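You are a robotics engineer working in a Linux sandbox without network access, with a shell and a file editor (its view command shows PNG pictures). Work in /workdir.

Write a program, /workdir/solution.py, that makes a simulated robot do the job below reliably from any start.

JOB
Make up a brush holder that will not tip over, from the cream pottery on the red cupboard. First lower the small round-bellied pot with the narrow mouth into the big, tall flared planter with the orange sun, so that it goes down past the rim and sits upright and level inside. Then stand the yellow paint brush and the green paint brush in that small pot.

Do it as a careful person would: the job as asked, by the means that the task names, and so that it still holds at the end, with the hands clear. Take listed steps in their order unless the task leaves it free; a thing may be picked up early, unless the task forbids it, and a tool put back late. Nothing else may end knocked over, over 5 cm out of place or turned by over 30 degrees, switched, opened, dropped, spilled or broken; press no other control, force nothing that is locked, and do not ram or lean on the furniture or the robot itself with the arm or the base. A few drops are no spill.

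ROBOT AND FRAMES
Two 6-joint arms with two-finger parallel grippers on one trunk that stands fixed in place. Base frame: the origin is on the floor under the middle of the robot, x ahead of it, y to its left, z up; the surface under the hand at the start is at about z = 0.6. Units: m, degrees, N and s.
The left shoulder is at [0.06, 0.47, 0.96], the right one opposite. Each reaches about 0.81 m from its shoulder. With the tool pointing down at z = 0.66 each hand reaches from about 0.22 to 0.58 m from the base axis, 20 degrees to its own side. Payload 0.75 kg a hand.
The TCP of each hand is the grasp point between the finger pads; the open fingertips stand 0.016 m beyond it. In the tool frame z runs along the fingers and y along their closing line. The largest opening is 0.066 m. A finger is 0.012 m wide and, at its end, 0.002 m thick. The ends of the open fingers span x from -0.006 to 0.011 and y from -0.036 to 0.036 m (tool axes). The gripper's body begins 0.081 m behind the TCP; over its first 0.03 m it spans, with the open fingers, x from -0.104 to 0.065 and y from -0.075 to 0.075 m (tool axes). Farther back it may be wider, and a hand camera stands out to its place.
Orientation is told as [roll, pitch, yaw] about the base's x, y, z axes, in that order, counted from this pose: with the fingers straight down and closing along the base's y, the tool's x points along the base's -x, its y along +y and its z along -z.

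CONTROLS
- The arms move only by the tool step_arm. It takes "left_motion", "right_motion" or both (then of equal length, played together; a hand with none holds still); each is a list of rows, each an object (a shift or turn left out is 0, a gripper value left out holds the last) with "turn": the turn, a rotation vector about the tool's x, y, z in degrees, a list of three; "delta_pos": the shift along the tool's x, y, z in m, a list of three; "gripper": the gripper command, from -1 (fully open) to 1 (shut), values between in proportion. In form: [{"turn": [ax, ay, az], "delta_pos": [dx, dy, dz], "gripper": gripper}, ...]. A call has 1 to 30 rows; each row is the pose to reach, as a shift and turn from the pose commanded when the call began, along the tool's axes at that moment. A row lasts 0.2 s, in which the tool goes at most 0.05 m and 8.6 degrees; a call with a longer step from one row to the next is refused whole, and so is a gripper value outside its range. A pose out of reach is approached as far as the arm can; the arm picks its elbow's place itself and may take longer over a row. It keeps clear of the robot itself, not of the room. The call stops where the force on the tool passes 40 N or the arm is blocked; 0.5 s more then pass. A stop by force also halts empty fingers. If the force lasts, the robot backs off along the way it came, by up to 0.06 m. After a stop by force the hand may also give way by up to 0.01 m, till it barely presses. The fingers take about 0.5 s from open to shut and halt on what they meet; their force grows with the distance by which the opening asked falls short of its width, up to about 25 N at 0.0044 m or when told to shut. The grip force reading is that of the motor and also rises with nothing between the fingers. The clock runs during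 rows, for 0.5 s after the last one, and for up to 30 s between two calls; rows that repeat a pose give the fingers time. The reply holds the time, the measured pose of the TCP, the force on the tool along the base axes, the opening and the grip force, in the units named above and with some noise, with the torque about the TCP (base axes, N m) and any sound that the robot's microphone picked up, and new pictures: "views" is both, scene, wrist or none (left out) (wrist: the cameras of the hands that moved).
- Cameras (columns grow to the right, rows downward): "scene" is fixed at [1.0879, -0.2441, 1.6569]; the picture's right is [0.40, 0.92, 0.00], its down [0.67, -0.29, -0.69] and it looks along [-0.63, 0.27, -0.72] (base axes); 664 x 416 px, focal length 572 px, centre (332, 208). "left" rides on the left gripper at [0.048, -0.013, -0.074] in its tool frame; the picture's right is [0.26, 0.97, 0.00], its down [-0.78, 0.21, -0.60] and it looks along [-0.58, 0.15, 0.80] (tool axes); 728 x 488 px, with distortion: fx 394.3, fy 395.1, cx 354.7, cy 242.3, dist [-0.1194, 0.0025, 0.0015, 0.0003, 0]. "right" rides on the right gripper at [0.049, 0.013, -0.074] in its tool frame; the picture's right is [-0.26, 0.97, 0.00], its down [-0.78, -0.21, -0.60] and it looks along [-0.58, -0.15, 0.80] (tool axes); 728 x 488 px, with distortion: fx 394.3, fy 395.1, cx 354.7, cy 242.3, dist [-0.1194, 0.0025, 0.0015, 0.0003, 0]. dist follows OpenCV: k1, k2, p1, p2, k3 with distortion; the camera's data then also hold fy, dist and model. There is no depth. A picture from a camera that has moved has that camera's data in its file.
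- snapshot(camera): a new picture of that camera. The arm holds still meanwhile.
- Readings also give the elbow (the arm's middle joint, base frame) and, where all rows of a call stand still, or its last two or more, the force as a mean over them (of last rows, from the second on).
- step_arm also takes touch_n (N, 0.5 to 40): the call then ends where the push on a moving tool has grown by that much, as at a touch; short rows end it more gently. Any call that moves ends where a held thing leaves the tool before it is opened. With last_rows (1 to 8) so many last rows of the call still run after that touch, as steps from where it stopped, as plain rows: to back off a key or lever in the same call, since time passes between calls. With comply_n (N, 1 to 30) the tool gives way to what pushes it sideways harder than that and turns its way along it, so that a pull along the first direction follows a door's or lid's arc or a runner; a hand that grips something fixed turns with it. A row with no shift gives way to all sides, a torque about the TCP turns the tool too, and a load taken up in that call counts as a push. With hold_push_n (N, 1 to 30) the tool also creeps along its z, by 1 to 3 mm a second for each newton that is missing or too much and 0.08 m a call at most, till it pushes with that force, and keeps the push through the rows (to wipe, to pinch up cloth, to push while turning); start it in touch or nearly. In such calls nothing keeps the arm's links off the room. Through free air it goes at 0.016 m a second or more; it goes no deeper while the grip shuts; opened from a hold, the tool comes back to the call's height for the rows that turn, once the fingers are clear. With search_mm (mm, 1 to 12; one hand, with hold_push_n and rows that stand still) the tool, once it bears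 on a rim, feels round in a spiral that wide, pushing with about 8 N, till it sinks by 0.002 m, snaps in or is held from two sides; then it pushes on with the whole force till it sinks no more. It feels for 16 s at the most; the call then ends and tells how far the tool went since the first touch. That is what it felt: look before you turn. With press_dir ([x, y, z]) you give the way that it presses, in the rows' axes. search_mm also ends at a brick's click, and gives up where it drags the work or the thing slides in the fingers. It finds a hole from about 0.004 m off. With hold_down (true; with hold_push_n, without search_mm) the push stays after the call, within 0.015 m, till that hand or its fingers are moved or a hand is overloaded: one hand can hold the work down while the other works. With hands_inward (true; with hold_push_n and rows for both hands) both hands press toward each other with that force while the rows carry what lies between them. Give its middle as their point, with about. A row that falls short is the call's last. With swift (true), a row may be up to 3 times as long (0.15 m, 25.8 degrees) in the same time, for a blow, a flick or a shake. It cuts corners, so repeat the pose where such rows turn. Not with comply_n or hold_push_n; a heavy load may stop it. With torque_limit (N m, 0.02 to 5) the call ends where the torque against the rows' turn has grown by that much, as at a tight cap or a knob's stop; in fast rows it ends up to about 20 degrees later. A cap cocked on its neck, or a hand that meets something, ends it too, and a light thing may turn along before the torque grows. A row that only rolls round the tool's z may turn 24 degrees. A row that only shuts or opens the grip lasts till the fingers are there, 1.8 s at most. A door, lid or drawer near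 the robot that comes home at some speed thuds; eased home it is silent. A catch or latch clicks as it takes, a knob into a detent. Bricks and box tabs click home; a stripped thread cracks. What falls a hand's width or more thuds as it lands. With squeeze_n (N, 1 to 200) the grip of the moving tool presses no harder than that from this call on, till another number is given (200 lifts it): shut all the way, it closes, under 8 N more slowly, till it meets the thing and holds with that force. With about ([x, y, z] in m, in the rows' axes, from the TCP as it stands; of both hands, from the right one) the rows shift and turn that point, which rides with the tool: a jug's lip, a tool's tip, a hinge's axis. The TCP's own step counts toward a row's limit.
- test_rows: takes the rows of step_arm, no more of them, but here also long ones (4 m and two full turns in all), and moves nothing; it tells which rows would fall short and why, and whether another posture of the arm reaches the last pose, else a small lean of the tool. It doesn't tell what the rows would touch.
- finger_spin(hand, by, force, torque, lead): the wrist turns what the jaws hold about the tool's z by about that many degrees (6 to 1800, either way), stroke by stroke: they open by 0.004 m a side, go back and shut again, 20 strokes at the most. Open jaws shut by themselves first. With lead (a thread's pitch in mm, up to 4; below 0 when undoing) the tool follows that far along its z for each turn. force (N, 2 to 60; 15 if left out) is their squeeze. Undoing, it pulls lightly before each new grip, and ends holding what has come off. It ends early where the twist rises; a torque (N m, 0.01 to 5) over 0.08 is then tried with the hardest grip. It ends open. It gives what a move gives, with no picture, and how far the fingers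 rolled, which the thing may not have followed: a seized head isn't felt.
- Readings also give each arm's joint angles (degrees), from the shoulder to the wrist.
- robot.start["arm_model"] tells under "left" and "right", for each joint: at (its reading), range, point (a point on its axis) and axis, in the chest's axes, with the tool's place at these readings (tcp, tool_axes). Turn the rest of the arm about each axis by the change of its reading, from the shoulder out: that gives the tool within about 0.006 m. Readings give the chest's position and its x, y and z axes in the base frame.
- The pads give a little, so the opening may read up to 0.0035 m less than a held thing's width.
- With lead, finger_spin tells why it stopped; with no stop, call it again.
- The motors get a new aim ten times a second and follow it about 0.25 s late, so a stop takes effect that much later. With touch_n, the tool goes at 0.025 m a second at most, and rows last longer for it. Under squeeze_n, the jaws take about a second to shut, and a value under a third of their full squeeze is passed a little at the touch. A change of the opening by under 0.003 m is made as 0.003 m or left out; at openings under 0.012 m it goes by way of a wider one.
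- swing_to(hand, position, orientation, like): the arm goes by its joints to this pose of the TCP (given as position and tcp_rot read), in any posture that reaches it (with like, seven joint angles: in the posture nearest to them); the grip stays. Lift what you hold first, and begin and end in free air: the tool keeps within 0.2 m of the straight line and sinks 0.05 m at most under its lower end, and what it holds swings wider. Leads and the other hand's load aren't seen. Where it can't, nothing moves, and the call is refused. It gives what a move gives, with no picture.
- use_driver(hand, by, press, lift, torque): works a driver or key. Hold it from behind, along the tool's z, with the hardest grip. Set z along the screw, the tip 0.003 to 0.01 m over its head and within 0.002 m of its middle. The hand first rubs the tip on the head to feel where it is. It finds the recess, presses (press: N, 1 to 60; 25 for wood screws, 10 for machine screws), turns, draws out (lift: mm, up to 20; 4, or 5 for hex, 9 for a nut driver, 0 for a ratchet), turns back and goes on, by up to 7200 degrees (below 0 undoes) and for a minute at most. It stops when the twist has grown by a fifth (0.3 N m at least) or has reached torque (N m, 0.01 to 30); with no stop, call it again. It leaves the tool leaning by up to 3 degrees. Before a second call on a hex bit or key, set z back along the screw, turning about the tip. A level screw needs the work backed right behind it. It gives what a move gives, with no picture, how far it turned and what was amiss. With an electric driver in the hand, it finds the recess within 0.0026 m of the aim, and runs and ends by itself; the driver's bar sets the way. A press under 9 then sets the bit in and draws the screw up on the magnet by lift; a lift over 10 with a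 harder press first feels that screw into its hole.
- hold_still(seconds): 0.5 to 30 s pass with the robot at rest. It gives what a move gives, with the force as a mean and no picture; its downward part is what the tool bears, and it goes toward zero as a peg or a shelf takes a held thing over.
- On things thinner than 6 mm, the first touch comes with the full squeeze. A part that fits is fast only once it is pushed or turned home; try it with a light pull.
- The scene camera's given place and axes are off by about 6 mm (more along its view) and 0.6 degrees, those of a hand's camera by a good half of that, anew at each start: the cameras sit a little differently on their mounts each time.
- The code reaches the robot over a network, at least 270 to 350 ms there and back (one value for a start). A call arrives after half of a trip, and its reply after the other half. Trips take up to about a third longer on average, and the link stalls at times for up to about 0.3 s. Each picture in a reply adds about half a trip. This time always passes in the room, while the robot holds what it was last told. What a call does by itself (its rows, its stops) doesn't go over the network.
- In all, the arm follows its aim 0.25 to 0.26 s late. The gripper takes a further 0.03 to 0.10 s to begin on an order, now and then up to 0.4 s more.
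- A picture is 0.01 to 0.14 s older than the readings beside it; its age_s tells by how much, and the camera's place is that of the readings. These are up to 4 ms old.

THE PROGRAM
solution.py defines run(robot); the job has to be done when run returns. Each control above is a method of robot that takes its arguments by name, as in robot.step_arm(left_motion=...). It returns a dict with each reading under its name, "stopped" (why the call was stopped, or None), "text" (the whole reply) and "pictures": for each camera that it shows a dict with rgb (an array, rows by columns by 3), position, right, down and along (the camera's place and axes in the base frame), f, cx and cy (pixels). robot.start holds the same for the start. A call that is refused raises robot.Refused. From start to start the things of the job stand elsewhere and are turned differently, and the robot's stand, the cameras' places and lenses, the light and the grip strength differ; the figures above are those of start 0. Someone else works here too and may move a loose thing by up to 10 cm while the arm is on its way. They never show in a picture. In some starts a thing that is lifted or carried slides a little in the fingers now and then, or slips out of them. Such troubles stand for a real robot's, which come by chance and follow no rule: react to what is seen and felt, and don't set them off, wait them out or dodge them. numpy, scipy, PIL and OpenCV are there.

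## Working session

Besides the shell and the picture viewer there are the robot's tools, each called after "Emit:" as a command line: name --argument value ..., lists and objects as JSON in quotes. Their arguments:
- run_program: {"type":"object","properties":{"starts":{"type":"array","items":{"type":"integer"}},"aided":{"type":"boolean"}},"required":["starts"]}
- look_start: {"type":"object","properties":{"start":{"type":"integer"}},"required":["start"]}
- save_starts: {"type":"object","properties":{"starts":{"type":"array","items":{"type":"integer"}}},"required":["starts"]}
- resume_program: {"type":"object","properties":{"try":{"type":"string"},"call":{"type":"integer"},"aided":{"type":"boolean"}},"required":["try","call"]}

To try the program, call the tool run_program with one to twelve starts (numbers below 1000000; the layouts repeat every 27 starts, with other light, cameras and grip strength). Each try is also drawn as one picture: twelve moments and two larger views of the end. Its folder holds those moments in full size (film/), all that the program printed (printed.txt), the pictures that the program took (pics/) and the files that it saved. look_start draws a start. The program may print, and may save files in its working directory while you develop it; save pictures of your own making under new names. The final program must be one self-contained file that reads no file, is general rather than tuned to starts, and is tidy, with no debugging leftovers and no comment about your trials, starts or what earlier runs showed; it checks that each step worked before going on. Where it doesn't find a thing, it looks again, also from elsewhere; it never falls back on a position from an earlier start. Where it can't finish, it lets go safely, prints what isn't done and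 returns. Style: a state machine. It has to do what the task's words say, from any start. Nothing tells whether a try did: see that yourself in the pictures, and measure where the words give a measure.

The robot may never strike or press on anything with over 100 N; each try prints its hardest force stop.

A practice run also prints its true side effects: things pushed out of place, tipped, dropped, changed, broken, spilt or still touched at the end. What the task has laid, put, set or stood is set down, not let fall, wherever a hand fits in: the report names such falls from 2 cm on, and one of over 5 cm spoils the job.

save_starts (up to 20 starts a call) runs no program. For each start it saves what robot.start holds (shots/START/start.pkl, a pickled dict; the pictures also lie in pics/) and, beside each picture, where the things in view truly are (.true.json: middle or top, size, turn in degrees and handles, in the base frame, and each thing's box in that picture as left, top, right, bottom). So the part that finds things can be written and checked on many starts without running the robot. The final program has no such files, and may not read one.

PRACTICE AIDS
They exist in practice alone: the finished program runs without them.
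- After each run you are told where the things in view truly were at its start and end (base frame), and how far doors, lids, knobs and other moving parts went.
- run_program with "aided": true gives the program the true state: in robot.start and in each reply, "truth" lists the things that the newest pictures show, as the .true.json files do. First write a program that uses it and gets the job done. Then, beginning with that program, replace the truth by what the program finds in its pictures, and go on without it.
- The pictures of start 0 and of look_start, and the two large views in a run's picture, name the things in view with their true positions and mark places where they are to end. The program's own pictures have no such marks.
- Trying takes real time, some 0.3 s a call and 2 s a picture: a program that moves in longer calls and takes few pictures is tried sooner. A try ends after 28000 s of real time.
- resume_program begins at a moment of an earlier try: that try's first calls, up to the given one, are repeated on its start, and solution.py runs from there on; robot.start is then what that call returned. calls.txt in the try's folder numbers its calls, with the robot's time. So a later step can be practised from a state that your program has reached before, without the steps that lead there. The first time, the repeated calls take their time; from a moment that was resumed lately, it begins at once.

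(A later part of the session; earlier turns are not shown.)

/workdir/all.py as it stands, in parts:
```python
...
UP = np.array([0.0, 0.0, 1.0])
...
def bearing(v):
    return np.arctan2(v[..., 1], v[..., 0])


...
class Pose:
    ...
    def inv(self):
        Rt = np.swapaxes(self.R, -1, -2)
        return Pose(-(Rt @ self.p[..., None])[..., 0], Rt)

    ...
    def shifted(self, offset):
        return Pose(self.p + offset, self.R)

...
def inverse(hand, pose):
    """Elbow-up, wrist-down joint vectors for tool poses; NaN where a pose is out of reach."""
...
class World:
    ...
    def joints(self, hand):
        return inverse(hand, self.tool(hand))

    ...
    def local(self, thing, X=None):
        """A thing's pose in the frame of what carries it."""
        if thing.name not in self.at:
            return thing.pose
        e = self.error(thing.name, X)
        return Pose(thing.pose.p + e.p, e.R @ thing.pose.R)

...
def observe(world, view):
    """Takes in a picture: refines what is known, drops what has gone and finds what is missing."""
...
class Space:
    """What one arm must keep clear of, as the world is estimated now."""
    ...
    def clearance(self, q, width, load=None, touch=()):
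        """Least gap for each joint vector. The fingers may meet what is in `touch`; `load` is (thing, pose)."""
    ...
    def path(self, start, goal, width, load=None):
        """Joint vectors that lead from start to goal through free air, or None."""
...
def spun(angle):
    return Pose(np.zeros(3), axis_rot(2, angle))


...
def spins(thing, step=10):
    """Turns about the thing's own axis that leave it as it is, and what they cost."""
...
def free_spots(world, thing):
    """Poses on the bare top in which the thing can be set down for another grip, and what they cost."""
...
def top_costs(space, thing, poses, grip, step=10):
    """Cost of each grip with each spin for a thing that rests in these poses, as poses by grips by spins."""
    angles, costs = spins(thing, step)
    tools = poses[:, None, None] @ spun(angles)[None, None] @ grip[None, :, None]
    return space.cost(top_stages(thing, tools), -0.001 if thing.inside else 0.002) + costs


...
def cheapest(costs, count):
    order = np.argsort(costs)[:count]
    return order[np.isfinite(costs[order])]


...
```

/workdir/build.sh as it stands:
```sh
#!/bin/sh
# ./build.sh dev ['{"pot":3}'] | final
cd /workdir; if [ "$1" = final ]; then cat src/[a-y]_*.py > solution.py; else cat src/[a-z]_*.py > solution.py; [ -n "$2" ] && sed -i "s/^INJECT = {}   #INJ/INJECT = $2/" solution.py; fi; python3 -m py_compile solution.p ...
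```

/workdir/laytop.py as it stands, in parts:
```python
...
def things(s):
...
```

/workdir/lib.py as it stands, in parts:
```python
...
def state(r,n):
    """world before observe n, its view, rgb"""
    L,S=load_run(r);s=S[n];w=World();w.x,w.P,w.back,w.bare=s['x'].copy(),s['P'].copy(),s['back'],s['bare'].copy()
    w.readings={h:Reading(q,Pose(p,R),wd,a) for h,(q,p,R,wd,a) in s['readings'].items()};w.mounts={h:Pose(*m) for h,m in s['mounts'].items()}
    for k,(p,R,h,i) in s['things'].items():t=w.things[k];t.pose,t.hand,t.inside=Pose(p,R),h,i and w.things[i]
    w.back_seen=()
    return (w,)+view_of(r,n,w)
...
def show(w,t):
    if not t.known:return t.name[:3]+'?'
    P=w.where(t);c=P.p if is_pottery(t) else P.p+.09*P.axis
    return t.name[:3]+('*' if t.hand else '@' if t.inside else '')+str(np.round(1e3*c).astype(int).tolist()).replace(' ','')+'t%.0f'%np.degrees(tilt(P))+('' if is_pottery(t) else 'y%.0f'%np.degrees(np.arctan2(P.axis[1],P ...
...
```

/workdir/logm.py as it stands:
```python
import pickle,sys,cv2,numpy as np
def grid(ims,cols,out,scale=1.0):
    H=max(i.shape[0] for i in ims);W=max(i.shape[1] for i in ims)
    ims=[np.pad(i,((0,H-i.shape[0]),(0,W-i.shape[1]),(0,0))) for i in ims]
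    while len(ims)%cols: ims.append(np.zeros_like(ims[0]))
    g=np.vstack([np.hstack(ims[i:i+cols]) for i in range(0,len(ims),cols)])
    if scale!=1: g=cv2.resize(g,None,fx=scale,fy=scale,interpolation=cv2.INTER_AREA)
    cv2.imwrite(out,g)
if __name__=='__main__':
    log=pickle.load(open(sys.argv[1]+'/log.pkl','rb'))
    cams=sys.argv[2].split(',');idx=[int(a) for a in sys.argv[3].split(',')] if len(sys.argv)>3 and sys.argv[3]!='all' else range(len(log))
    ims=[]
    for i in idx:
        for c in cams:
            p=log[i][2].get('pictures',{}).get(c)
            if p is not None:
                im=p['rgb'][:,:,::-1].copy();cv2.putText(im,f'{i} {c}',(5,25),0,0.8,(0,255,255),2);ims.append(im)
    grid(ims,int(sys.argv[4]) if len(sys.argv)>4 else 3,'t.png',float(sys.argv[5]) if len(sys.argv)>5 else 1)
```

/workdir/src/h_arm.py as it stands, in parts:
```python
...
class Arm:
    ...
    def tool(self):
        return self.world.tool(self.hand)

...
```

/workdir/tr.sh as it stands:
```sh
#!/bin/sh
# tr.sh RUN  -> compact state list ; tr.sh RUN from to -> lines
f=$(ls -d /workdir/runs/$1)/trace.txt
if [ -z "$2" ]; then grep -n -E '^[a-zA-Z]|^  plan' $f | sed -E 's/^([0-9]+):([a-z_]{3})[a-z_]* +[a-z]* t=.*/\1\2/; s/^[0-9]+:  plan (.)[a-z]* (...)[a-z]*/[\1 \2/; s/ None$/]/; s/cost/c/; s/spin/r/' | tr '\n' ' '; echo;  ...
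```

Emit:
run_program --starts '[3,13]'

```text
start 3: the program ran to its end; ended at 412 s after 232 calls; force stops 0; side effects: none; picture: runs/043_start3/film.png
truly, at the start (base frame, m): sun pinch pot middle [0.409, -0.231, 0.641], turned -104.0 degrees; sun planter top [0.464, -0.052, 0.607], turned -67.0 degrees; paint brush middle [0.237, -0.264, 0.604], turned -96.0 degrees; paint brush middle [0.518, -0.356, 0.604], turned 90.0 degrees; sun bowl middle [0.379, -0.406, 0.636], turned -110.0 degrees; key bunch middle [0.295, 0.036, 0.61], turned -70.0 degrees; sun planter middle [0.464, -0.052, 0.657], turned -67.0 degrees; envelope pack middle [0.628, -0.078, 1.024], turned -90.0 degrees; rota sheet middle [0.283, 0.037, 0.601], its own corners [[0.249, 0.165, 0.601], [0.152, 0.038, 0.6], [0.318, -0.09, 0.605], [0.415, 0.037, 0.6]], 100% lying open; doodled cup middle [0.32, -0.56, 0.635], turned -98.0 degrees; saucer middle [0.665, -0.259, 1.03], turned -98.0 degrees; cream bud vase middle [0.665, -0.259, 1.078], turned -98.0 degrees; striped mug middle [0.66, 0.09, 1.051], turned -90.0 degrees; voucher stand middle [0.711, -0.073, 1.105], turned -90.0 degrees
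truly, at the end (base frame, m): sun pinch pot middle [0.409, -0.231, 0.641], turned -104.0 degrees; sun planter top [0.464, -0.052, 0.607], turned -67.0 degrees; paint brush middle [0.249, -0.265, 0.604], turned -96.0 degrees; sun cup top [0.409, -0.231, 0.607], turned -104.0 degrees; paint brush middle [0.518, -0.356, 0.604], turned 90.0 degrees; sun bowl middle [0.379, -0.406, 0.636], turned -110.0 degrees; doodled cup middle [0.32, -0.56, 0.635], turned -98.0 degrees; sun planter middle [0.464, -0.052, 0.657], turned -67.0 degrees; key bunch middle [0.295, 0.036, 0.61], turned -70.0 degrees; rota sheet middle [0.283, 0.037, 0.601], its own corners [[0.249, 0.165, 0.601], [0.152, 0.038, 0.6], [0.318, -0.09, 0.605], [0.415, 0.037, 0.6]], 100% lying open
0 +8.8 +8.6 +8.6 +8.6
1 +8.5 +8.8 +8.5 +8.5
2 +8.8 +8.5 +8.8 +8.6
3 +8.8 +8.8 +8.6 +8.5

start 13: the program ran to its end; ended at 469 s after 237 calls; force stops 0; side effects: none; picture: runs/043_start13/film.png
truly, at the start (base frame, m): sun pinch pot middle [0.413, 0.121, 0.641], turned -53.0 degrees; sun planter top [0.309, 0.332, 0.607], turned -132.0 degrees; paint brush middle [0.278, -0.012, 0.604], turned -40.0 degrees; sun cup top [0.413, 0.121, 0.607], turned -53.0 degrees; paint brush middle [0.515, 0.227, 0.604], turned 150.0 degrees; envelope pack middle [0.464, 0.424, 1.024], turned -45.0 degrees; striped mug middle [0.368, 0.565, 1.051], turned -45.0 degrees; voucher stand middle [0.519, 0.487, 1.105], turned -45.0 degrees; sun planter middle [0.309, 0.332, 0.657], turned -132.0 degrees; saucer middle [0.618, 0.322, 1.03], turned -53.0 degrees; cream bud vase middle [0.618, 0.322, 1.078], turned -53.0 degrees; glazed vase middle [0.255, 0.679, 1.086], turned 88.0 degrees; sun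 bowl middle [0.52, 0.017, 0.636], turned -65.0 degrees; key bunch middle [0.148, 0.269, 0.61], turned -25.0 degrees; rota sheet middle [0.139, 0.262, 0.601], its own corners [[0.024, 0.328, 0.601], [0.045, 0.169, 0.6], [0.253, 0.197, 0.605], [0.232, 0.355, 0.6]], 100% lying open; doodled cup middle [0.587, -0.134, 0.635], turned -53.0 degrees
truly, at the end (base frame, m): sun pinch pot middle [0.413, 0.121, 0.641], turned -53.0 degrees; sun planter top [0.309, 0.332, 0.607], turned -132.0 degrees; paint brush middle [0.284, -0.007, 0.604], turned -39.0 degrees; sun cup top [0.413, 0.121, 0.607], turned -53.0 degrees; paint brush middle [0.515, 0.227, 0.604], turned 150.0 degrees; sun bowl middle [0.52, 0.017, 0.636], turned -65.0 degrees; key bunch middle [0.148, 0.269, 0.61], turned -25.0 degrees; rota sheet middle [0.139, 0.262, 0.601], its own corners [[0.024, 0.328, 0.601], [0.045, 0.169, 0.6], [0.253, 0.197, 0.605], [0.232, 0.355, 0.6]], 100% lying open; sun planter middle [0.309, 0.332, 0.657], turned -132.0 degrees; doodled cup middle [0.587, -0.134, 0.635], turned -53.0 degrees; red cupboard right door middle [0.347, -0.09, 0.342], turned to 0.0 degrees (shut 0.0, open 110.0)
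truly, parts that move: red cupboard right door turns from 0 (shut) to 110 (open) degrees: 0 at the start, 0 to 0 on the way, 0 at the end
0 +8.1 +9.0 +8.1 +8.1
1 +8.1 FAIL0.0 +8.1 +7.8
2 +8.4 +7.0 +8.1 +8.1
3 +7.8 +7.6 +8.1 +8.1
```

```bash
cd /workdir; for s in 3 13; do grep FORCE runs/043_start$s/trace.txt | awk '{printf "%s>%s/%.1f ", $2,$3,$4*1000}'; echo; done; n=$(grep -n "RESULT . False" runs/043_start13/trace.txt | cut -d: -f1); ./tr.sh 043_start13 $((n-8)) $((n+3)) 150; ./build.sh dev; cp -r src old/src_v8
```

```text
28.7>28.7/6.8 27.8>27.8/6.8 27.8>27.8/6.8 28.2>28.2/6.8 28.0>28.0/6.8 30.0>30.0/6.8 32.2>32.2/6.8 27.8>27.8/6.8 28.6>28.6/6.8 27.8>27.8/6.8 28.4>28.4/6.8 29.6>29.6/6.8 27.6>27.6/6.7 28.9>28.9/6.8 27.8>27.8/6.8 33.2>33.2/6.8 
27.8>27.8/7.0 26.3>26.3/6.7 14.0>13.8/7.3 27.5>27.5/7.0 4.0>25.1/7.0 25.8>25.8/0.0 23.2>23.2/7.0 26.7>26.7/6.7 27.9>27.9/7.0 27.7>27.7/7.0 27.3>27.3/7.0 28.8>28.8/7.0 26.5>26.5/7.0 27.3>27.3/6.7 27.6>27.6/6.7 25.7>25.7/6.7 
 v28 s pot[416,124,600] pla[314,334,600] yel[295,-2,604]t90y-40 gre[518,229,604]t90y150 pot71/72 pla35/41 yel17/18 gre18/18
 v29 l pot[416,124,600] pla[314,334,600] yel[295,-2,604]t90y-40 gre[518,229,604]t90y150 yel8/16
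 c86 l err [0.2 -0.3 -1. ] 0.2deg q [-52 62 -6 -61 38 -142] F [-8.3 12. 10.2] w31.9 
 c87 l err [0.6 -1. 2.8] 0.1deg q [-52 64 -7 -62 38 -141] F [-10.1 14.6 14.9] w31.6 
 v30 l pot[416,125,600] pla[314,334,600] yel[294,-1,604]t90y-40 gre[518,229,604]t90y150 yel17/17
 c89 l err [2.2 -1.8 3.7] 0.2deg q [-52 65 -8 -62 38 -140] F [-12.1 16.7 17.9] w11.2 
 c92 l err [-0.4 1.5 -0.4] 0.3deg q [-52 60 -6 -61 38 -142] F [7.9 -11.7 -13.9] w0.0 
FORCE 25.8 25.8 0.0
RESULT 1 False left yellow w 0.0 0.0 0.0 e_out 1.8 e_z 3.7
 c94 l err [0. 0.7 0.7] 0.2deg q [-52 51 -1 -57 41 -148] F [7.8 -12.7 -12.5] w17.9 
 v31 s pot[417,125,600] pla[314,334,600] yel[292,-6,604]t90y-39 gre[518,230,604]t90y150 pot70/72 pla34/41 yel18/18 gre18/18
 v32 l pot[417,125,600] pla[314,334,600] yel[292,-6,604]t90y-39 gre[518,230,604]t90y150 yel12/17
2553 solution.py
```

Emit:
run_program --starts '[441,442,443,444,445,446,447,448,449,450,451,452]'

```text
start 441: the program ran to its end; ended at 211 s after 82 calls; force stops 0; side effects: none; picture: runs/044_start441/film.png
truly, at the start (base frame, m): sun pinch pot middle [0.378, -0.307, 0.641], turned -98.0 degrees; sun planter top [0.486, -0.104, 0.607], turned 104.0 degrees; paint brush middle [0.239, -0.219, 0.604], turned 47.0 degrees; sun cup top [0.378, -0.307, 0.607], turned -98.0 degrees; paint brush middle [0.514, -0.396, 0.604], turned -101.0 degrees; key bunch middle [0.295, -0.014, 0.61], turned -70.0 degrees; rota sheet middle [0.283, -0.013, 0.601], its own corners [[0.249, 0.115, 0.601], [0.152, -0.012, 0.6], [0.318, -0.14, 0.605], [0.415, -0.013, 0.6]], 100% lying open; candle holder middle [0.665, -0.425, 1.039], turned -90.0 degrees; sun bowl middle [0.379, -0.456, 0.636], turned -110.0 degrees; saucer middle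 [0.665, -0.31, 1.03], turned -98.0 degrees; sun planter middle [0.486, -0.104, 0.657], turned 104.0 degrees; cream bud vase middle [0.665, -0.31, 1.078], turned -98.0 degrees; doodled cup middle [0.32, -0.61, 0.635], turned -98.0 degrees; envelope pack middle [0.628, -0.128, 1.024], turned -90.0 degrees; striped mug middle [0.66, 0.04, 1.051], turned -90.0 degrees
truly, at the end (base frame, m): sun pinch pot middle [0.489, -0.103, 0.648], turned -162.0 degrees; paint brush middle [0.503, -0.077, 0.689], turned 63.0 degrees; paint brush middle [0.486, -0.133, 0.691], turned -78.0 degrees; cream bud vase middle [0.665, -0.31, 1.078], turned -98.0 degrees; saucer middle [0.665, -0.31, 1.03], turned -98.0 degrees; candle middle [0.665, -0.425, 1.135], turned -90.0 degrees; candle holder middle [0.665, -0.425, 1.039], turned -90.0 degrees; envelope pack middle [0.628, -0.128, 1.024], turned -90.0 degrees; glazed vase middle [0.66, 0.2, 1.086], turned 43.0 degrees; card pack middle [0.662, -0.544, 1.059], turned -90.0 degrees; card holder middle [0.661, -0.544, 1.072], turned -90.0 degrees
Done: the pot sits in the planter and both brushes stand in it

start 442: the program ran to its end; ended at 287 s after 122 calls; force stops 0; side effects: none; picture: runs/044_start442/film.png
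truly, at the start (base frame, m): sun pinch pot middle [0.484, 0.05, 0.641], turned -53.0 degrees; sun planter top [0.382, 0.273, 0.607], turned 59.0 degrees; paint brush middle [0.443, -0.159, 0.604], turned 156.0 degrees; sun cup top [0.484, 0.05, 0.607], turned -53.0 degrees; paint brush middle [0.546, 0.181, 0.604], turned -180.0 degrees; envelope pack middle [0.535, 0.354, 1.024], turned -45.0 degrees; voucher stand middle [0.59, 0.416, 1.105], turned -45.0 degrees; saucer middle [0.689, 0.251, 1.03], turned -53.0 degrees; cream bud vase middle [0.689, 0.251, 1.078], turned -53.0 degrees; sun planter middle [0.382, 0.273, 0.657], turned 59.0 degrees; candle holder middle [0.771, 0.17, 1.039], turned -45.0 degrees; key bunch middle [0.218, 0.198, 0.61], turned -25.0 degrees; rota sheet middle [0.209, 0.191, 0.601], its own corners [[0.095, 0.257, 0.601], [0.116, 0.099, 0.6], [0.324, 0.126, 0.605], [0.303, 0.284, 0.6]], 100% lying open; candle middle [0.771, 0.17, 1.135], turned -45.0 degrees; sun bowl middle [0.591, -0.054, 0.636], turned -65.0 degrees
truly, at the end (base frame, m): sun pinch pot middle [0.386, 0.275, 0.648], turned 67.0 degrees; paint brush middle [0.365, 0.255, 0.69], turned -130.0 degrees; sun cup top [0.386, 0.275, 0.614], turned 67.0 degrees; paint brush middle [0.419, 0.277, 0.7], turned 13.0 degrees; envelope pack middle [0.535, 0.354, 1.024], turned -45.0 degrees; voucher stand middle [0.59, 0.416, 1.105], turned -45.0 degrees; cream bud vase middle [0.689, 0.251, 1.078], turned -53.0 degrees; saucer middle [0.689, 0.251, 1.03], turned -53.0 degrees
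truly, parts that move: red cupboard right door turns from 0 (shut) to 110 (open) degrees: 0 at the start, 0 to 0 on the way, 0 at the end
Done: the pot sits in the planter and both brushes stand in it

start 443: the program ran to its end; ended at 257 s after 104 calls; force stops 0; side effects: none; picture: runs/044_start443/film.png
truly, at the start (base frame, m): sun pinch pot middle [0.496, 0.128, 0.641], turned 135.0 degrees; sun planter top [0.337, 0.158, 0.607], turned 44.0 degrees; paint brush middle [0.432, -0.088, 0.604], turned 138.0 degrees; paint brush middle [0.465, 0.272, 0.604], turned -50.0 degrees; envelope pack middle [0.499, 0.389, 1.024], turned -45.0 degrees; striped mug middle [0.403, 0.53, 1.051], turned -45.0 degrees; voucher stand middle [0.554, 0.451, 1.105], turned -45.0 degrees; saucer middle [0.654, 0.287, 1.03], turned -53.0 degrees; cream bud vase middle [0.654, 0.287, 1.078], turned -53.0 degrees; sun planter middle [0.337, 0.158, 0.657], turned 44.0 degrees; glazed vase middle [0.29, 0.643, 1.086], turned 88.0 degrees; candle holder middle [0.736, 0.205, 1.039], turned -45.0 degrees; sun bowl middle [0.555, -0.019, 0.636], turned -65.0 degrees; candle middle [0.736, 0.205, 1.135], turned -45.0 degrees; key bunch middle [0.183, 0.234, 0.61], turned -25.0 degrees; rota sheet middle [0.174, 0.227, 0.601], its own corners [[0.06, 0.292, 0.601], [0.08, 0.134, 0.6], [0.289, 0.161, 0.601], [0.267, 0.32, 0.6]], 100% lying open
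truly, at the end (base frame, m): sun pinch pot middle [0.343, 0.159, 0.648], turned 149.0 degrees; paint brush middle [0.315, 0.166, 0.689], turned 159.0 degrees; sun cup top [0.343, 0.159, 0.614], turned 149.0 degrees; paint brush middle [0.376, 0.166, 0.701], turned 3.0 degrees; striped mug middle [0.403, 0.53, 1.051], turned -45.0 degrees; envelope pack middle [0.499, 0.389, 1.024], turned -45.0 degrees; glazed vase middle [0.29, 0.643, 1.086], turned 88.0 degrees; voucher stand middle [0.554, 0.451, 1.105], turned -45.0 degrees; cream bud vase middle [0.654, 0.287, 1.078], turned -53.0 degrees; saucer middle [0.654, 0.287, 1.03], turned -53.0 degrees
truly, parts that move: red cupboard right door turns from 0 (shut) to 110 (open) degrees: 0 at the start, 0 to 0 on the way, 0 at the end
Setback: the right arm stopped in row 7 (right hand): the held thing left the tool; the commanded pose is now the measured one
Done: the pot sits in the planter and both brushes stand in it

start 444: the program ran to its end; ended at 402 s after 144 calls; force stops 0; side effects: none; picture: runs/044_start444/film.png
truly, at the start (base frame, m): sun pinch pot middle [0.484, 0.05, 0.641], turned -53.0 degrees; sun planter top [0.4, 0.17, 0.607], turned -53.0 degrees; paint brush middle [0.366, -0.045, 0.604], turned -37.0 degrees; paint brush middle [0.546, 0.168, 0.604], turned -49.0 degrees; envelope pack middle [0.535, 0.354, 1.024], turned -45.0 degrees; saucer middle [0.689, 0.251, 1.03], turned -53.0 degrees; sun planter middle [0.4, 0.17, 0.657], turned -53.0 degrees; voucher stand middle [0.59, 0.416, 1.105], turned -45.0 degrees; striped mug middle [0.439, 0.495, 1.051], turned -45.0 degrees; cream bud vase middle [0.689, 0.251, 1.078], turned -53.0 degrees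; candle holder middle [0.771, 0.17, 1.039], turned -45.0 degrees; key bunch middle [0.218, 0.198, 0.61], turned -25.0 degrees; rota sheet middle [0.209, 0.191, 0.601], its own corners [[0.095, 0.257, 0.601], [0.116, 0.099, 0.6], [0.324, 0.126, 0.605], [0.303, 0.284, 0.6]], 100% lying open; candle middle [0.771, 0.17, 1.135], turned -45.0 degrees; glazed vase middle [0.325, 0.608, 1.086], turned 88.0 degrees; sun bowl middle [0.591, -0.054, 0.636], turned -65.0 degrees
truly, at the end (base frame, m): sun pinch pot middle [0.389, 0.138, 0.648], turned -132.0 degrees; sun planter top [0.386, 0.141, 0.607], turned -54.0 degrees; paint brush middle [0.36, 0.138, 0.69], turned -177.0 degrees; sun cup top [0.389, 0.138, 0.614], turned -132.0 degrees; paint brush middle [0.36, 0.128, 0.691], turned -178.0 degrees; striped mug middle [0.439, 0.495, 1.051], turned -45.0 degrees; glazed vase middle [0.325, 0.608, 1.086], turned 88.0 degrees; envelope pack middle [0.535, 0.354, 1.024], turned -45.0 degrees; voucher stand middle [0.59, 0.416, 1.105], turned -45.0 degrees; cream bud vase middle [0.689, 0.251, 1.078], turned -53.0 degrees; saucer middle [0.689, 0.251, 1.03], turned -53.0 degrees
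truly, parts that move: red cupboard right door turns from 0 (shut) to 110 (open) degrees: 0 at the start, 0 to 0 on the way, 0 at the end
Setback: the green brush cannot be brought anywhere
Done: the pot sits in the planter and both brushes stand in it

start 445: the program ran to its end; ended at 222 s after 92 calls; force stops 0; side effects: none; picture: runs/044_start445/film.png
truly, at the start (base frame, m): sun pinch pot middle [0.413, 0.121, 0.641], turned -53.0 degrees; sun planter top [0.309, 0.332, 0.607], turned -132.0 degrees; paint brush middle [0.278, -0.012, 0.604], turned -40.0 degrees; paint brush middle [0.515, 0.227, 0.604], turned 150.0 degrees; envelope pack middle [0.464, 0.424, 1.024], turned -45.0 degrees; striped mug middle [0.368, 0.565, 1.051], turned -45.0 degrees; voucher stand middle [0.519, 0.487, 1.105], turned -45.0 degrees; sun planter middle [0.309, 0.332, 0.657], turned -132.0 degrees; saucer middle [0.618, 0.322, 1.03], turned -53.0 degrees; cream bud vase middle [0.618, 0.322, 1.078], turned -53.0 degrees; glazed vase middle [0.255, 0.679, 1.086], turned 88.0 degrees; key bunch middle [0.148, 0.269, 0.61], turned -25.0 degrees; rota sheet middle [0.139, 0.262, 0.601], its own corners [[0.024, 0.328, 0.601], [0.045, 0.169, 0.6], [0.253, 0.197, 0.605], [0.232, 0.355, 0.6]], 100% lying open; sun bowl middle [0.52, 0.017, 0.636], turned -65.0 degrees; candle holder middle [0.7, 0.24, 1.039], turned -45.0 degrees
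truly, at the end (base frame, m): sun pinch pot middle [0.31, 0.33, 0.648], turned 87.0 degrees; sun planter top [0.309, 0.332, 0.607], turned -132.0 degrees; paint brush middle [0.339, 0.336, 0.69], turned 14.0 degrees; sun cup top [0.31, 0.33, 0.614], turned 87.0 degrees; paint brush middle [0.341, 0.328, 0.692], turned 16.0 degrees; envelope pack middle [0.464, 0.424, 1.024], turned -45.0 degrees; striped mug middle [0.368, 0.565, 1.051], turned -45.0 degrees; voucher stand middle [0.519, 0.487, 1.105], turned -45.0 degrees; glazed vase middle [0.255, 0.679, 1.086], turned 88.0 degrees; cream bud vase middle [0.618, 0.322, 1.078], turned -53.0 degrees; saucer middle [0.618, 0.322, 1.03], turned -53.0 degrees; sun planter middle [0.309, 0.332, 0.656], turned -132.0 degrees
truly, parts that move: red cupboard right door turns from 0 (shut) to 110 (open) degrees: 0 at the start, 0 to 0 on the way, 0 at the end
Done: the pot sits in the planter and both brushes stand in it

start 446: the program ran to its end; ended at 321 s after 115 calls; force stops 0; side effects: none; picture: runs/044_start446/film.png
truly, at the start (base frame, m): sun pinch pot middle [0.491, 0.131, 0.641], turned 129.0 degrees; sun planter top [0.384, 0.213, 0.607], turned 44.0 degrees; paint brush middle [0.355, -0.045, 0.604], turned -76.0 degrees; paint brush middle [0.483, 0.286, 0.604], turned 120.0 degrees; envelope pack middle [0.499, 0.389, 1.024], turned -45.0 degrees; striped mug middle [0.403, 0.53, 1.051], turned -45.0 degrees; voucher stand middle [0.554, 0.451, 1.105], turned -45.0 degrees; saucer middle [0.654, 0.287, 1.03], turned -53.0 degrees; cream bud vase middle [0.654, 0.287, 1.078], turned -53.0 degrees; sun planter middle [0.384, 0.213, 0.657], turned 44.0 degrees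; sun bowl middle [0.555, -0.019, 0.636], turned -65.0 degrees; glazed vase middle [0.29, 0.643, 1.086], turned 88.0 degrees; candle holder middle [0.736, 0.205, 1.039], turned -45.0 degrees; key bunch middle [0.183, 0.234, 0.61], turned -25.0 degrees; rota sheet middle [0.174, 0.227, 0.601], its own corners [[0.06, 0.292, 0.601], [0.08, 0.134, 0.6], [0.289, 0.161, 0.605], [0.267, 0.32, 0.6]], 100% lying open; candle middle [0.736, 0.205, 1.135], turned -45.0 degrees
truly, at the end (base frame, m): sun pinch pot middle [0.368, 0.183, 0.648], turned 157.0 degrees; sun planter top [0.367, 0.183, 0.607], turned 44.0 degrees; paint brush middle [0.374, 0.154, 0.689], turned -73.0 degrees; sun cup top [0.368, 0.183, 0.614], turned 157.0 degrees; paint brush middle [0.354, 0.21, 0.691], turned 132.0 degrees; striped mug middle [0.403, 0.53, 1.051], turned -45.0 degrees; envelope pack middle [0.499, 0.389, 1.024], turned -45.0 degrees; glazed vase middle [0.29, 0.643, 1.086], turned 88.0 degrees; voucher stand middle [0.554, 0.451, 1.105], turned -45.0 degrees; cream bud vase middle [0.654, 0.287, 1.078], turned -53.0 degrees; saucer middle [0.654, 0.287, 1.03], turned -53.0 degrees
truly, parts that move: red cupboard right door turns from 0 (shut) to 110 (open) degrees: 0 at the start, 0 to 0 on the way, 0 at the end
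Done: the pot sits in the planter and both brushes stand in it

start 447: the program ran to its end; ended at 229 s after 86 calls; force stops 0; side effects: none; picture: runs/044_start447/film.png
truly, at the start (base frame, m): sun pinch pot middle [0.378, -0.057, 0.641], turned -98.0 degrees; sun planter top [0.454, 0.137, 0.607], turned -5.0 degrees; paint brush middle [0.222, 0.021, 0.604], turned 120.0 degrees; sun cup top [0.378, -0.057, 0.607], turned -98.0 degrees; paint brush middle [0.525, -0.134, 0.604], turned -60.0 degrees; envelope pack middle [0.628, 0.122, 1.024], turned -90.0 degrees; candle holder middle [0.665, -0.175, 1.039], turned -90.0 degrees; card pack middle [0.662, -0.294, 1.059], turned -90.0 degrees; card holder middle [0.661, -0.294, 1.072], turned -90.0 degrees; terracotta cup middle [0.625, -0.408, 1.054], turned -98.0 degrees; sun planter middle [0.454, 0.137, 0.657], turned -5.0 degrees; candle middle [0.665, -0.175, 1.135], turned -90.0 degrees; saucer middle [0.665, -0.06, 1.03], turned -98.0 degrees; cream bud vase middle [0.665, -0.06, 1.078], turned -98.0 degrees; sun bowl middle [0.379, -0.206, 0.636], turned -110.0 degrees; key bunch middle [0.295, 0.236, 0.61], turned -70.0 degrees
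truly, at the end (base frame, m): sun pinch pot middle [0.457, 0.134, 0.648], turned -88.0 degrees; sun planter top [0.454, 0.137, 0.607], turned -5.0 degrees; paint brush middle [0.46, 0.163, 0.689], turned 86.0 degrees; sun cup top [0.457, 0.134, 0.614], turned -88.0 degrees; paint brush middle [0.471, 0.107, 0.692], turned -42.0 degrees; terracotta cup middle [0.625, -0.408, 1.054], turned -98.0 degrees; card pack middle [0.662, -0.294, 1.059], turned -90.0 degrees; card holder middle [0.661, -0.294, 1.072], turned -90.0 degrees; candle middle [0.665, -0.175, 1.135], turned -90.0 degrees; candle holder middle [0.665, -0.175, 1.039], turned -90.0 degrees
truly, parts that move: red cupboard right door turns from 0 (shut) to 110 (open) degrees: 0 at the start, 0 to 0 on the way, 0 at the end
Done: the pot sits in the planter and both brushes stand in it

start 448: the program ran to its end; ended at 207 s after 85 calls; force stops 0; side effects: none; picture: runs/044_start448/film.png
truly, at the start (base frame, m): sun pinch pot middle [0.438, 0.066, 0.641], turned 43.0 degrees; sun planter top [0.365, 0.205, 0.607], turned -53.0 degrees; paint brush middle [0.286, 0.002, 0.604], turned 118.0 degrees; sun cup top [0.438, 0.066, 0.607], turned 43.0 degrees; paint brush middle [0.577, 0.164, 0.604], turned 129.0 degrees; envelope pack middle [0.499, 0.389, 1.024], turned -45.0 degrees; saucer middle [0.654, 0.287, 1.03], turned -53.0 degrees; voucher stand middle [0.554, 0.451, 1.105], turned -45.0 degrees; cream bud vase middle [0.654, 0.287, 1.078], turned -53.0 degrees; striped mug middle [0.403, 0.53, 1.051], turned -45.0 degrees; sun planter middle [0.365, 0.205, 0.657], turned -53.0 degrees; candle holder middle [0.736, 0.205, 1.039], turned -45.0 degrees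; candle middle [0.736, 0.205, 1.135], turned -45.0 degrees; key bunch middle [0.183, 0.234, 0.61], turned -25.0 degrees; sun bowl middle [0.555, -0.019, 0.636], turned -65.0 degrees; rota sheet middle [0.174, 0.227, 0.601], its own corners [[0.06, 0.292, 0.601], [0.08, 0.134, 0.6], [0.289, 0.161, 0.605], [0.267, 0.32, 0.6]], 100% lying open
truly, at the end (base frame, m): sun pinch pot middle [0.367, 0.204, 0.648], turned 90.0 degrees; sun planter top [0.365, 0.205, 0.607], turned -53.0 degrees; paint brush middle [0.384, 0.18, 0.69], turned -53.0 degrees; sun cup top [0.367, 0.204, 0.614], turned 90.0 degrees; paint brush middle [0.348, 0.227, 0.692], turned 147.0 degrees; striped mug middle [0.403, 0.53, 1.051], turned -45.0 degrees; envelope pack middle [0.499, 0.389, 1.024], turned -45.0 degrees; glazed vase middle [0.29, 0.643, 1.086], turned 88.0 degrees; voucher stand middle [0.554, 0.451, 1.105], turned -45.0 degrees; cream bud vase middle [0.654, 0.287, 1.078], turned -53.0 degrees; saucer middle [0.654, 0.287, 1.03], turned -53.0 degrees
truly, parts that move: red cupboard right door turns from 0 (shut) to 110 (open) degrees: 0 at the start, 0 to 0 on the way, 0 at the end
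Done: the pot sits in the planter and both brushes stand in it

start 449: the program ran to its end; ended at 290 s after 114 calls; force stops 0; side effects: none; picture: runs/044_start449/film.png
truly, at the start (base frame, m): sun pinch pot middle [0.413, 0.121, 0.641], turned -53.0 degrees; sun planter top [0.359, 0.305, 0.607], turned -124.0 degrees; paint brush middle [0.277, 0.042, 0.604], turned 125.0 degrees; sun cup top [0.413, 0.121, 0.607], turned -53.0 degrees; paint brush middle [0.547, 0.209, 0.604], turned -21.0 degrees; envelope pack middle [0.464, 0.424, 1.024], turned -45.0 degrees; saucer middle [0.618, 0.322, 1.03], turned -53.0 degrees; voucher stand middle [0.519, 0.487, 1.105], turned -45.0 degrees; cream bud vase middle [0.618, 0.322, 1.078], turned -53.0 degrees; striped mug middle [0.368, 0.565, 1.051], turned -45.0 degrees; candle holder middle [0.7, 0.24, 1.039], turned -45.0 degrees; candle middle [0.7, 0.24, 1.135], turned -45.0 degrees; sun planter middle [0.359, 0.305, 0.657], turned -124.0 degrees; sun bowl middle [0.52, 0.017, 0.636], turned -65.0 degrees; card holder middle [0.781, 0.154, 1.072], turned -45.0 degrees; doodled cup middle [0.587, -0.134, 0.635], turned -53.0 degrees
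truly, at the end (base frame, m): sun pinch pot middle [0.362, 0.303, 0.648], turned -58.0 degrees; sun planter top [0.359, 0.305, 0.607], turned -124.0 degrees; paint brush middle [0.393, 0.3, 0.701], turned 2.0 degrees; sun cup top [0.362, 0.303, 0.614], turned -58.0 degrees; paint brush middle [0.341, 0.324, 0.691], turned 128.0 degrees; envelope pack middle [0.464, 0.424, 1.024], turned -45.0 degrees; striped mug middle [0.368, 0.565, 1.051], turned -45.0 degrees; voucher stand middle [0.519, 0.487, 1.105], turned -45.0 degrees; cream bud vase middle [0.618, 0.322, 1.078], turned -53.0 degrees; saucer middle [0.618, 0.322, 1.03], turned -53.0 degrees; sun planter middle [0.359, 0.305, 0.656], turned -124.0 degrees
Done: the pot sits in the planter and both brushes stand in it

start 450: the program ran to its end; ended at 277 s after 108 calls; force stops 0; side effects: none; picture: runs/044_start450/film.png
truly, at the start (base frame, m): sun pinch pot middle [0.454, 0.159, 0.641], turned -43.0 degrees; sun planter top [0.33, 0.241, 0.607], turned -53.0 degrees; paint brush middle [0.398, -0.037, 0.604], turned -58.0 degrees; paint brush middle [0.528, 0.23, 0.604], turned -37.0 degrees; envelope pack middle [0.464, 0.424, 1.024], turned -45.0 degrees; voucher stand middle [0.519, 0.487, 1.105], turned -45.0 degrees; saucer middle [0.618, 0.322, 1.03], turned -53.0 degrees; cream bud vase middle [0.618, 0.322, 1.078], turned -53.0 degrees; striped mug middle [0.368, 0.566, 1.051], turned -45.0 degrees; candle holder middle [0.7, 0.241, 1.039], turned -45.0 degrees; sun planter middle [0.33, 0.241, 0.657], turned -53.0 degrees; sun bowl middle [0.52, 0.017, 0.636], turned -65.0 degrees; candle middle [0.7, 0.241, 1.135], turned -45.0 degrees; doodled cup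 middle [0.587, -0.134, 0.635], turned -53.0 degrees; key bunch middle [0.147, 0.269, 0.61], turned -25.0 degrees; rota sheet middle [0.139, 0.262, 0.601], its own corners [[0.024, 0.328, 0.601], [0.045, 0.169, 0.6], [0.253, 0.197, 0.605], [0.232, 0.355, 0.6]], 100% lying open
truly, at the end (base frame, m): sun pinch pot middle [0.331, 0.241, 0.648], turned 3.0 degrees; sun planter top [0.33, 0.241, 0.607], turned -53.0 degrees; paint brush middle [0.319, 0.211, 0.7], turned -132.0 degrees; sun cup top [0.331, 0.241, 0.614], turned 3.0 degrees; paint brush middle [0.358, 0.245, 0.691], turned 3.0 degrees; envelope pack middle [0.464, 0.424, 1.024], turned -45.0 degrees; striped mug middle [0.368, 0.566, 1.051], turned -45.0 degrees; voucher stand middle [0.519, 0.487, 1.105], turned -45.0 degrees; cream bud vase middle [0.618, 0.322, 1.078], turned -53.0 degrees; saucer middle [0.618, 0.322, 1.03], turned -53.0 degrees
truly, parts that move: red cupboard right door turns from 0 (shut) to 110 (open) degrees: 0 at the start, 0 to 0 on the way, 0 at the end
Setback: the yellow brush is not seen in the hand
Done: the pot sits in the planter and both brushes stand in it

start 451: the program ran to its end; ended at 221 s after 92 calls; force stops 0; side effects: none; picture: runs/044_start451/film.png
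truly, at the start (base frame, m): sun pinch pot middle [0.449, 0.085, 0.641], turned -53.0 degrees; sun planter top [0.365, 0.205, 0.607], turned -53.0 degrees; paint brush middle [0.373, -0.068, 0.604], turned 103.0 degrees; paint brush middle [0.491, 0.262, 0.604], turned -46.0 degrees; envelope pack middle [0.499, 0.389, 1.024], turned -45.0 degrees; striped mug middle [0.403, 0.53, 1.051], turned -45.0 degrees; voucher stand middle [0.554, 0.451, 1.105], turned -45.0 degrees; saucer middle [0.654, 0.287, 1.03], turned -53.0 degrees; cream bud vase middle [0.654, 0.287, 1.078], turned -53.0 degrees; sun planter middle [0.365, 0.205, 0.657], turned -53.0 degrees; key bunch middle [0.183, 0.234, 0.61], turned -25.0 degrees; candle holder middle [0.736, 0.205, 1.039], turned -45.0 degrees; rota sheet middle [0.174, 0.227, 0.601], its own corners [[0.06, 0.292, 0.601], [0.08, 0.134, 0.6], [0.289, 0.161, 0.605], [0.267, 0.32, 0.6]], 100% lying open; candle middle [0.736, 0.205, 1.135], turned -45.0 degrees
truly, at the end (base frame, m): sun pinch pot middle [0.366, 0.203, 0.648], turned -3.0 degrees; sun planter top [0.365, 0.205, 0.607], turned -53.0 degrees; paint brush middle [0.393, 0.192, 0.689], turned -17.0 degrees; sun cup top [0.366, 0.203, 0.614], turned -3.0 degrees; paint brush middle [0.356, 0.233, 0.702], turned 134.0 degrees; striped mug middle [0.403, 0.53, 1.051], turned -45.0 degrees; envelope pack middle [0.499, 0.389, 1.024], turned -45.0 degrees; voucher stand middle [0.554, 0.451, 1.105], turned -45.0 degrees; cream bud vase middle [0.654, 0.287, 1.078], turned -53.0 degrees; saucer middle [0.654, 0.287, 1.03], turned -53.0 degrees
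truly, parts that move: red cupboard right door turns from 0 (shut) to 110 (open) degrees: 0 at the start, 0 to 0 on the way, 0 at the end
Done: the pot sits in the planter and both brushes stand in it

start 452: the program ran to its end; ended at 304 s after 120 calls; force stops 0; side effects: none; picture: runs/044_start452/film.png
truly, at the start (base frame, m): sun pinch pot middle [0.401, -0.208, 0.641], turned 88.0 degrees; sun planter top [0.523, 0.015, 0.607], turned -53.0 degrees; paint brush middle [0.237, -0.134, 0.604], turned -81.0 degrees; sun cup top [0.401, -0.208, 0.607], turned 88.0 degrees; paint brush middle [0.56, -0.316, 0.604], turned 78.0 degrees; terracotta cup middle [0.675, -0.558, 1.054], turned -98.0 degrees; card holder middle [0.711, -0.443, 1.072], turned -90.0 degrees; candle holder middle [0.715, -0.325, 1.039], turned -90.0 degrees; sun bowl middle [0.429, -0.356, 0.636], turned -110.0 degrees; saucer middle [0.715, -0.209, 1.03], turned -98.0 degrees; key bunch middle [0.345, 0.086, 0.61], turned -70.0 degrees; doodled cup middle [0.37, -0.51, 0.635], turned -98.0 degrees; rota sheet middle [0.333, 0.087, 0.601], its own corners [[0.299, 0.215, 0.601], [0.202, 0.088, 0.6], [0.368, -0.04, 0.605], [0.465, 0.087, 0.6]], 100% lying open; sun planter middle [0.523, 0.015, 0.657], turned -53.0 degrees; envelope pack middle [0.678, -0.028, 1.024], turned -90.0 degrees
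truly, at the end (base frame, m): sun pinch pot middle [0.51, 0.038, 0.648], turned 142.0 degrees; sun planter top [0.511, 0.037, 0.607], turned -53.0 degrees; paint brush middle [0.485, 0.054, 0.689], turned 159.0 degrees; sun cup top [0.51, 0.038, 0.614], turned 142.0 degrees; paint brush middle [0.523, 0.011, 0.69], turned -54.0 degrees
Done: the pot sits in the planter and both brushes stand in it
```

```bash
cd /workdir; ./tr.sh 044_start444; ./tr.sh 044_start450; n=$(grep -n "cannot be brought" runs/044_start444/trace.txt | cut -d: -f1); ./tr.sh 044_start444 $((n-24)) $((n+12)) 150; n=$(grep -n "not seen in" runs/044_start450/trace.txt | cut -d: -f1); ./tr.sh 044_start450 $((n-8)) $((n+14)) 150
```

```text
1sur 8dec 9loo 13dec [l pot g14 r240 c3.4] 15app 19gra 22lif 26car 31low 38rel 41ins 48dec 49loo 54dec [r yel s141 p25 r10 c2.2] 56app 60gra 65lif 69car 74low 81rel 83ins 93dec 94loo 100dec [l pla g-7 r250 c5.6 [388.  140.1 600. ] 102app 106gra 110sli 114ins 123dec [l gre s55 p-15 r-10 c8.0 [465. 300. 604.] 125app 129gra 134lif 138car 139car 140car 141car 142car 143car 144car 145car 146:SETBACK the green brush cannot be brought anywhere 147rec 152dec 153ins 162dec [l gre s30 p-15 r-19 c9.5 [440. 300. 604.] 164app 169gra 174lif 178car 179car 180car 181car 182car 183car 184car 188low 194rel 198dec [l gre s140 p5 r-19 c4.5] 200app 204gra 209lif 213car 218low 225rel 227ins 238dec 239fin 
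1sur 8dec 9loo 13dec [l pot g0 r0 c2.9] 15app 20gra 23lif 27car 32low 39rel 42ins 49dec 50loo 55dec [r yel s142 p35 r10 c3.7] 57app 61gra 66lif 70:SETBACK the yellow brush is not seen in the hand 71rec 72lif 76car 81low 89rel 91ins 101dec [l gre s105 p-15f r0 c4.8 [452.9 120.  604. ] 103app 108gra 112lif 116car 121low 125rel 129dec [l gre s141 p25 r0 c1.5] 131app 136gra 140lif 144car 149low 157rel 159ins 170dec 171fin 
 locate yel@[364,136,687]t37y-173 pot 3 [68 102 111]
decide green t=206 w 66.1 32.2
 plan left green s55 p-15 spin-10 cost8.0 [465. 300. 604.]
approach green t=206 w 66.1 32.2
 c78 l legs2 err [2. 1.1 1.1] 0.3deg q [-23 57 -14 -27 40 -139] F [4.2 -2.3 3. ] w31.9 
 v47 s pot@[398,140,607]t4 pla[391,143,600] yel@[364,136,687]t37y-173 gre[549,169,603]t90y-49 pot46/48 pla38/51 yel11/11 gre18/18
 v48 l pot@[399,140,607]t4 pla[391,143,600] yel@[364,136,688]t37y-173 gre[549,170,603]t90y-49 pot0/11 pla22/56 yel0/3 gre13/13
grasp green t=222 w 31.9 32.2
 c80 l err [-1.4 0.9 -1.1] 0.4deg q [-23 64 -17 -28 38 -137] F [-17.3 7.3 10.1] w31.9 
 c81 l err [-0.2 0.5 1.8] 0.7deg q [-23 66 -19 -28 38 -138] F [-21.1 11.4 19.2] w31.3 
 v49 l pot@[399,140,607]t4 pla[391,143,600] yel@[364,136,688]t37y-173 gre[549,169,603]t90y-49 pla5/21 gre12/12
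 c83 l err [2.2 0.4 2.4] 0.2deg q [-23 66 -19 -28 38 -138] F [-10. 7.1 11.6] w12.2 
lift green t=234 w 7.0 32.2
 c86 l err [0.9 -0.6 -2. ] 0.2deg q [-24 60 -16 -27 40 -139] F [17. -9. -12.5] w7.0 
 v50 s pot@[399,140,607]t4 pla[391,143,600] yel@[364,136,688]t37y-173 gre*[552,169,644]t88y-49 pot46/48 pla37/51 yel11/11 gre18/18
 v51 l pot@[399,140,607]t4 pla[391,143,600] yel@[364,135,688]t37y-173 gre*[551,170,644]t88y-49 pla18/47 gre12/13
carry green t=237 w 7.0 32.2
carry green t=237 w 7.0 32.2
carry green t=237 w 7.0 32.2
carry green t=237 w 7.0 32.2
carry green t=237 w 7.0 32.2
carry green t=237 w 7.0 32.2
carry green t=237 w 7.0 32.2
carry green t=237 w 7.0 32.2
SETBACK the green brush cannot be brought anywhere
recover green t=237 w 7.0 32.2
 c89 l err [0.1 0.9 33.8] 0.2deg q [-24 60 -16 -26 40 -140] F [5.8 -1.9 2.3] w7.0 
 c91 l err [2.4 -0.2 1.3] 0.5deg q [-24 52 -13 -23 45 -143] F [18.5 -7.6 -9.9] w34.2 
 v52 s pot@[399,140,607]t4 pla[391,143,600] yel@[364,135,688]t37y-173 gre[537,157,604]t90y-49 pot45/48 pla40/51 yel11/11 gre18/18
 v53 l pot@[398,140,607]t4 pla[391,143,600] yel@[364,135,688]t37y-173 gre[537,157,604]t90y-49 pot24/46 pla31/102 yel0/10 gre15/15
decide green t=260 w 34.2 32.2
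inspect green t=260 w 34.2 32.2
 c93 l legs2 err [0.9 -0.5 0.8] 0.5deg q [-35 25 1 -26 64 -76] F [16.5 -12.2 -3.5] w66.1 
 v54 s pot@[399,140,607]t4 pla[391,143,600] yel@[364,135,688]t37y-173 gre[537,157,604]t90y-49 pot46/48 pla40/51 yel11/11 gre18/18
 v55 l pot@[399,140,607]t4 pla[391,143,600] yel@[364,136,688]t37y-173 gre[537,157,604]t90y-49 pot44/48 pla115/140 yel16/18 gre18/18
 locate yel@[364,136,688]t37y-173 pot 2 [69 110]
 c95 l err [0.2 0.9 0.8] 0.5deg q [-36 22 -16 -23 83 -89] F [-2.4 3.3 -9.2] w66.1 
 c37 r err [1.4 -0.5 0.7] 0.4deg q [34 65 -12 57 40 -131] F [-7.3 -5.5 8.1] w31.8 
 c38 r err [-1.1 -0.3 -0. ] 0.3deg q [35 67 -14 57 40 -132] F [-12.8 -9.7 10.8] w31.8 
 v24 r pot@[331,239,607]t3 pla[329,242,600] yel[394,-35,603]t90y-59 gre[526,229,604]t90y-38 pla0/97 yel18/18 gre0/8
 c40 r err [0.9 0.8 0.7] 0.3deg q [35 67 -14 58 39 -132] F [-4.4 -3.4 7.6] w12.6 
lift yellow t=104 w 65.9 7.0
 c43 r err [0. -0.7 -5.2] 0.6deg q [34 61 -10 55 41 -128] F [14. 10.2 -15. ] w7.0 
 v25 s pot@[331,239,607]t3 pla[329,242,600] yel*[394,-35,641]t90y-59 gre[526,229,604]t90y-38 pot48/48 pla36/47 yel17/18 gre18/18
 v26 r pot@[331,239,607]t3 pla[329,242,600] yel*[398,-37,645]t93y-60 gre[526,229,604]t90y-38 pla10/93 yel8/18 gre0/3
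SETBACK the yellow brush is not seen in the hand
recover yellow t=114 w 65.9 7.0
lift yellow t=114 w 65.9 7.0
 c46 r err [-1.3 -0.8 -2. ] 0.1deg q [35 55 -6 52 42 -125] F [13.4 9. -13.3] w7.0 
 v27 s pot@[331,239,607]t3 pla[329,242,600] yel*[397,-39,685]t92y-60 gre[526,229,604]t90y-38 pot48/48 pla36/47 yel17/18 gre18/18
 v28 r pot@[331,239,607]t3 pla[329,242,600] yel*[397,-40,686]t94y-62 gre[526,229,604]t90y-38 pla7/89 yel16/18 gre0/1
carry yellow t=124 w 65.9 7.0
 c50 r legs4 err [-1.6 0.6 -0.9] 0.7deg q [64 52 -24 106 19 59] F [-7.5 -19.8 8. ] w7.0 
 v29 s pot@[332,238,607]t3 pla[329,242,600] yel*[324,229,827]t15y-114 gre[526,229,604]t90y-38 pot40/48 pla35/47 yel17/18 gre18/18
 v30 r pot@[331,238,607]t3 pla[328,241,600] yel*[324,229,825]t16y-114 gre[526,228,604]t90y-38 pot26/48 pla25/140 yel10/18 gre0/18
 c52 r err [-0.4 -1.5 -1. ] 0.2deg q [64 50 -24 88 18 77] F [2.7 2.9 -8.4] w7.0 
lower yellow t=142 w 65.9 7.0
 c53 r err [0.7 0.7 4.6] 0.7deg q [64 54 -24 100 18 65] F [-3.1 -8. 6.9] w7.0 
 c54 r err [-0.5 -0.2 -1. ] 0.7deg q [64 54 -24 99 18 64] F [2.5 1.9 2.5] w7.0 
 v31 s pot@[331,238,607]t3 pla[328,241,600] yel*[321,220,789]t12y-122 gre[526,228,604]t90y-38 pot36/48 pla36/47 yel17/18 gre18/18
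```

```bash
cd /workdir; cat > t_p444.py <<'EOF'
from lib import *
w,v,_=state('044_start444',51);observe(w,v);t=w.things['green'];hand='left'
print([show(w,x) for x in w.things.values()],w.back)
sp=Space(w,hand);load=(t,w.local(t));q0=w.joints(hand);print('q0',np.degrees(q0).round(),'clear',sp.clearance(q0,.007,load),sp.clearance(q0,.007))
print('other',np.degrees(w.joints('right')).round(),w.tool('right').p)
grip=w.local(t).inv()[None];spots,costs=free_spots(w,t);c=top_costs(sp,t,spots,grip)[:,0]+costs[:,None]
print('spots',len(costs),'finite',np.isfinite(c).sum())
for i in cheapest(c.ravel(),40)[::8]:
    a,b=np.unravel_index(i,c.shape);goal=spots[a]@spun(spins(t)[0][b]);T=goal.shifted(.03*UP)@w.local(t).inv();q=inverse(hand,T)
    t0=time.time();ok=[sp.path(q0,q,.007,load) is not None for _ in range(3)]
    print((goal.p+.09*goal.axis).round(3),np.degrees(bearing(goal.axis)).round(),'c%.1f'%c[a,b],np.degrees(q).round(),'clear %.3f'%sp.clearance(q,.007,load),ok,'%.1fs'%(time.time()-t0))
T=w.tool(hand)
print('up',[round(1e3*float(sp.clearance(inverse(hand,T.shifted(z*UP)),.007,load))) for z in np.arange(0,.25,.02)])
EOF
python3 t_p444.py
```

```text
['pot@[399,140,607]t4', 'pla[391,143,600]t0', 'bow[593,-54,600]t0', 'cup[658,-202,600]t0', 'yel@[364,135,688]t37y-173', 'gre*[551,170,644]t88y-49'] (array([ 0.711,  0.703, -0.   ]), np.float64(0.5830047808678017))
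q0 [ -24.   60.  -15.  -25.   37. -138.] clear 0.027092509648096126 0.027092509648096126
other [ 29. -32.  26.   0.  85.  -1.] [ 0.259 -0.357  1.083]
spots 1032 finite 1097
[0.325 0.35  0.604] 180.0 c0.1 [-19.  47.  21.  -8.  34. -12.] clear 0.021 [False, False, False] 6.3s
[0.35  0.35  0.604] 150.0 c0.1 [-24.  50.  14.   2.  40.   4.] clear 0.030 [False, False, False] 6.0s
[0.275 0.325 0.604] 180.0 c0.1 [-26.  45.  29. -13.  28. -14.] clear 0.030 [False, False, False] 6.7s
[0.275 0.4   0.604] 150.0 c0.3 [-21.  44.  35.   5.  25.   4.] clear 0.030 [False, False, False] 6.9s
[0.275 0.4   0.604] 120.0 c0.4 [-29.  44.  38.  19.  21.  13.] clear 0.030 [False, False, False] 7.8s
up [27, 26, 22, 16, 10, -3, -9, -23, -26, -26, -26, -26, -26]
```

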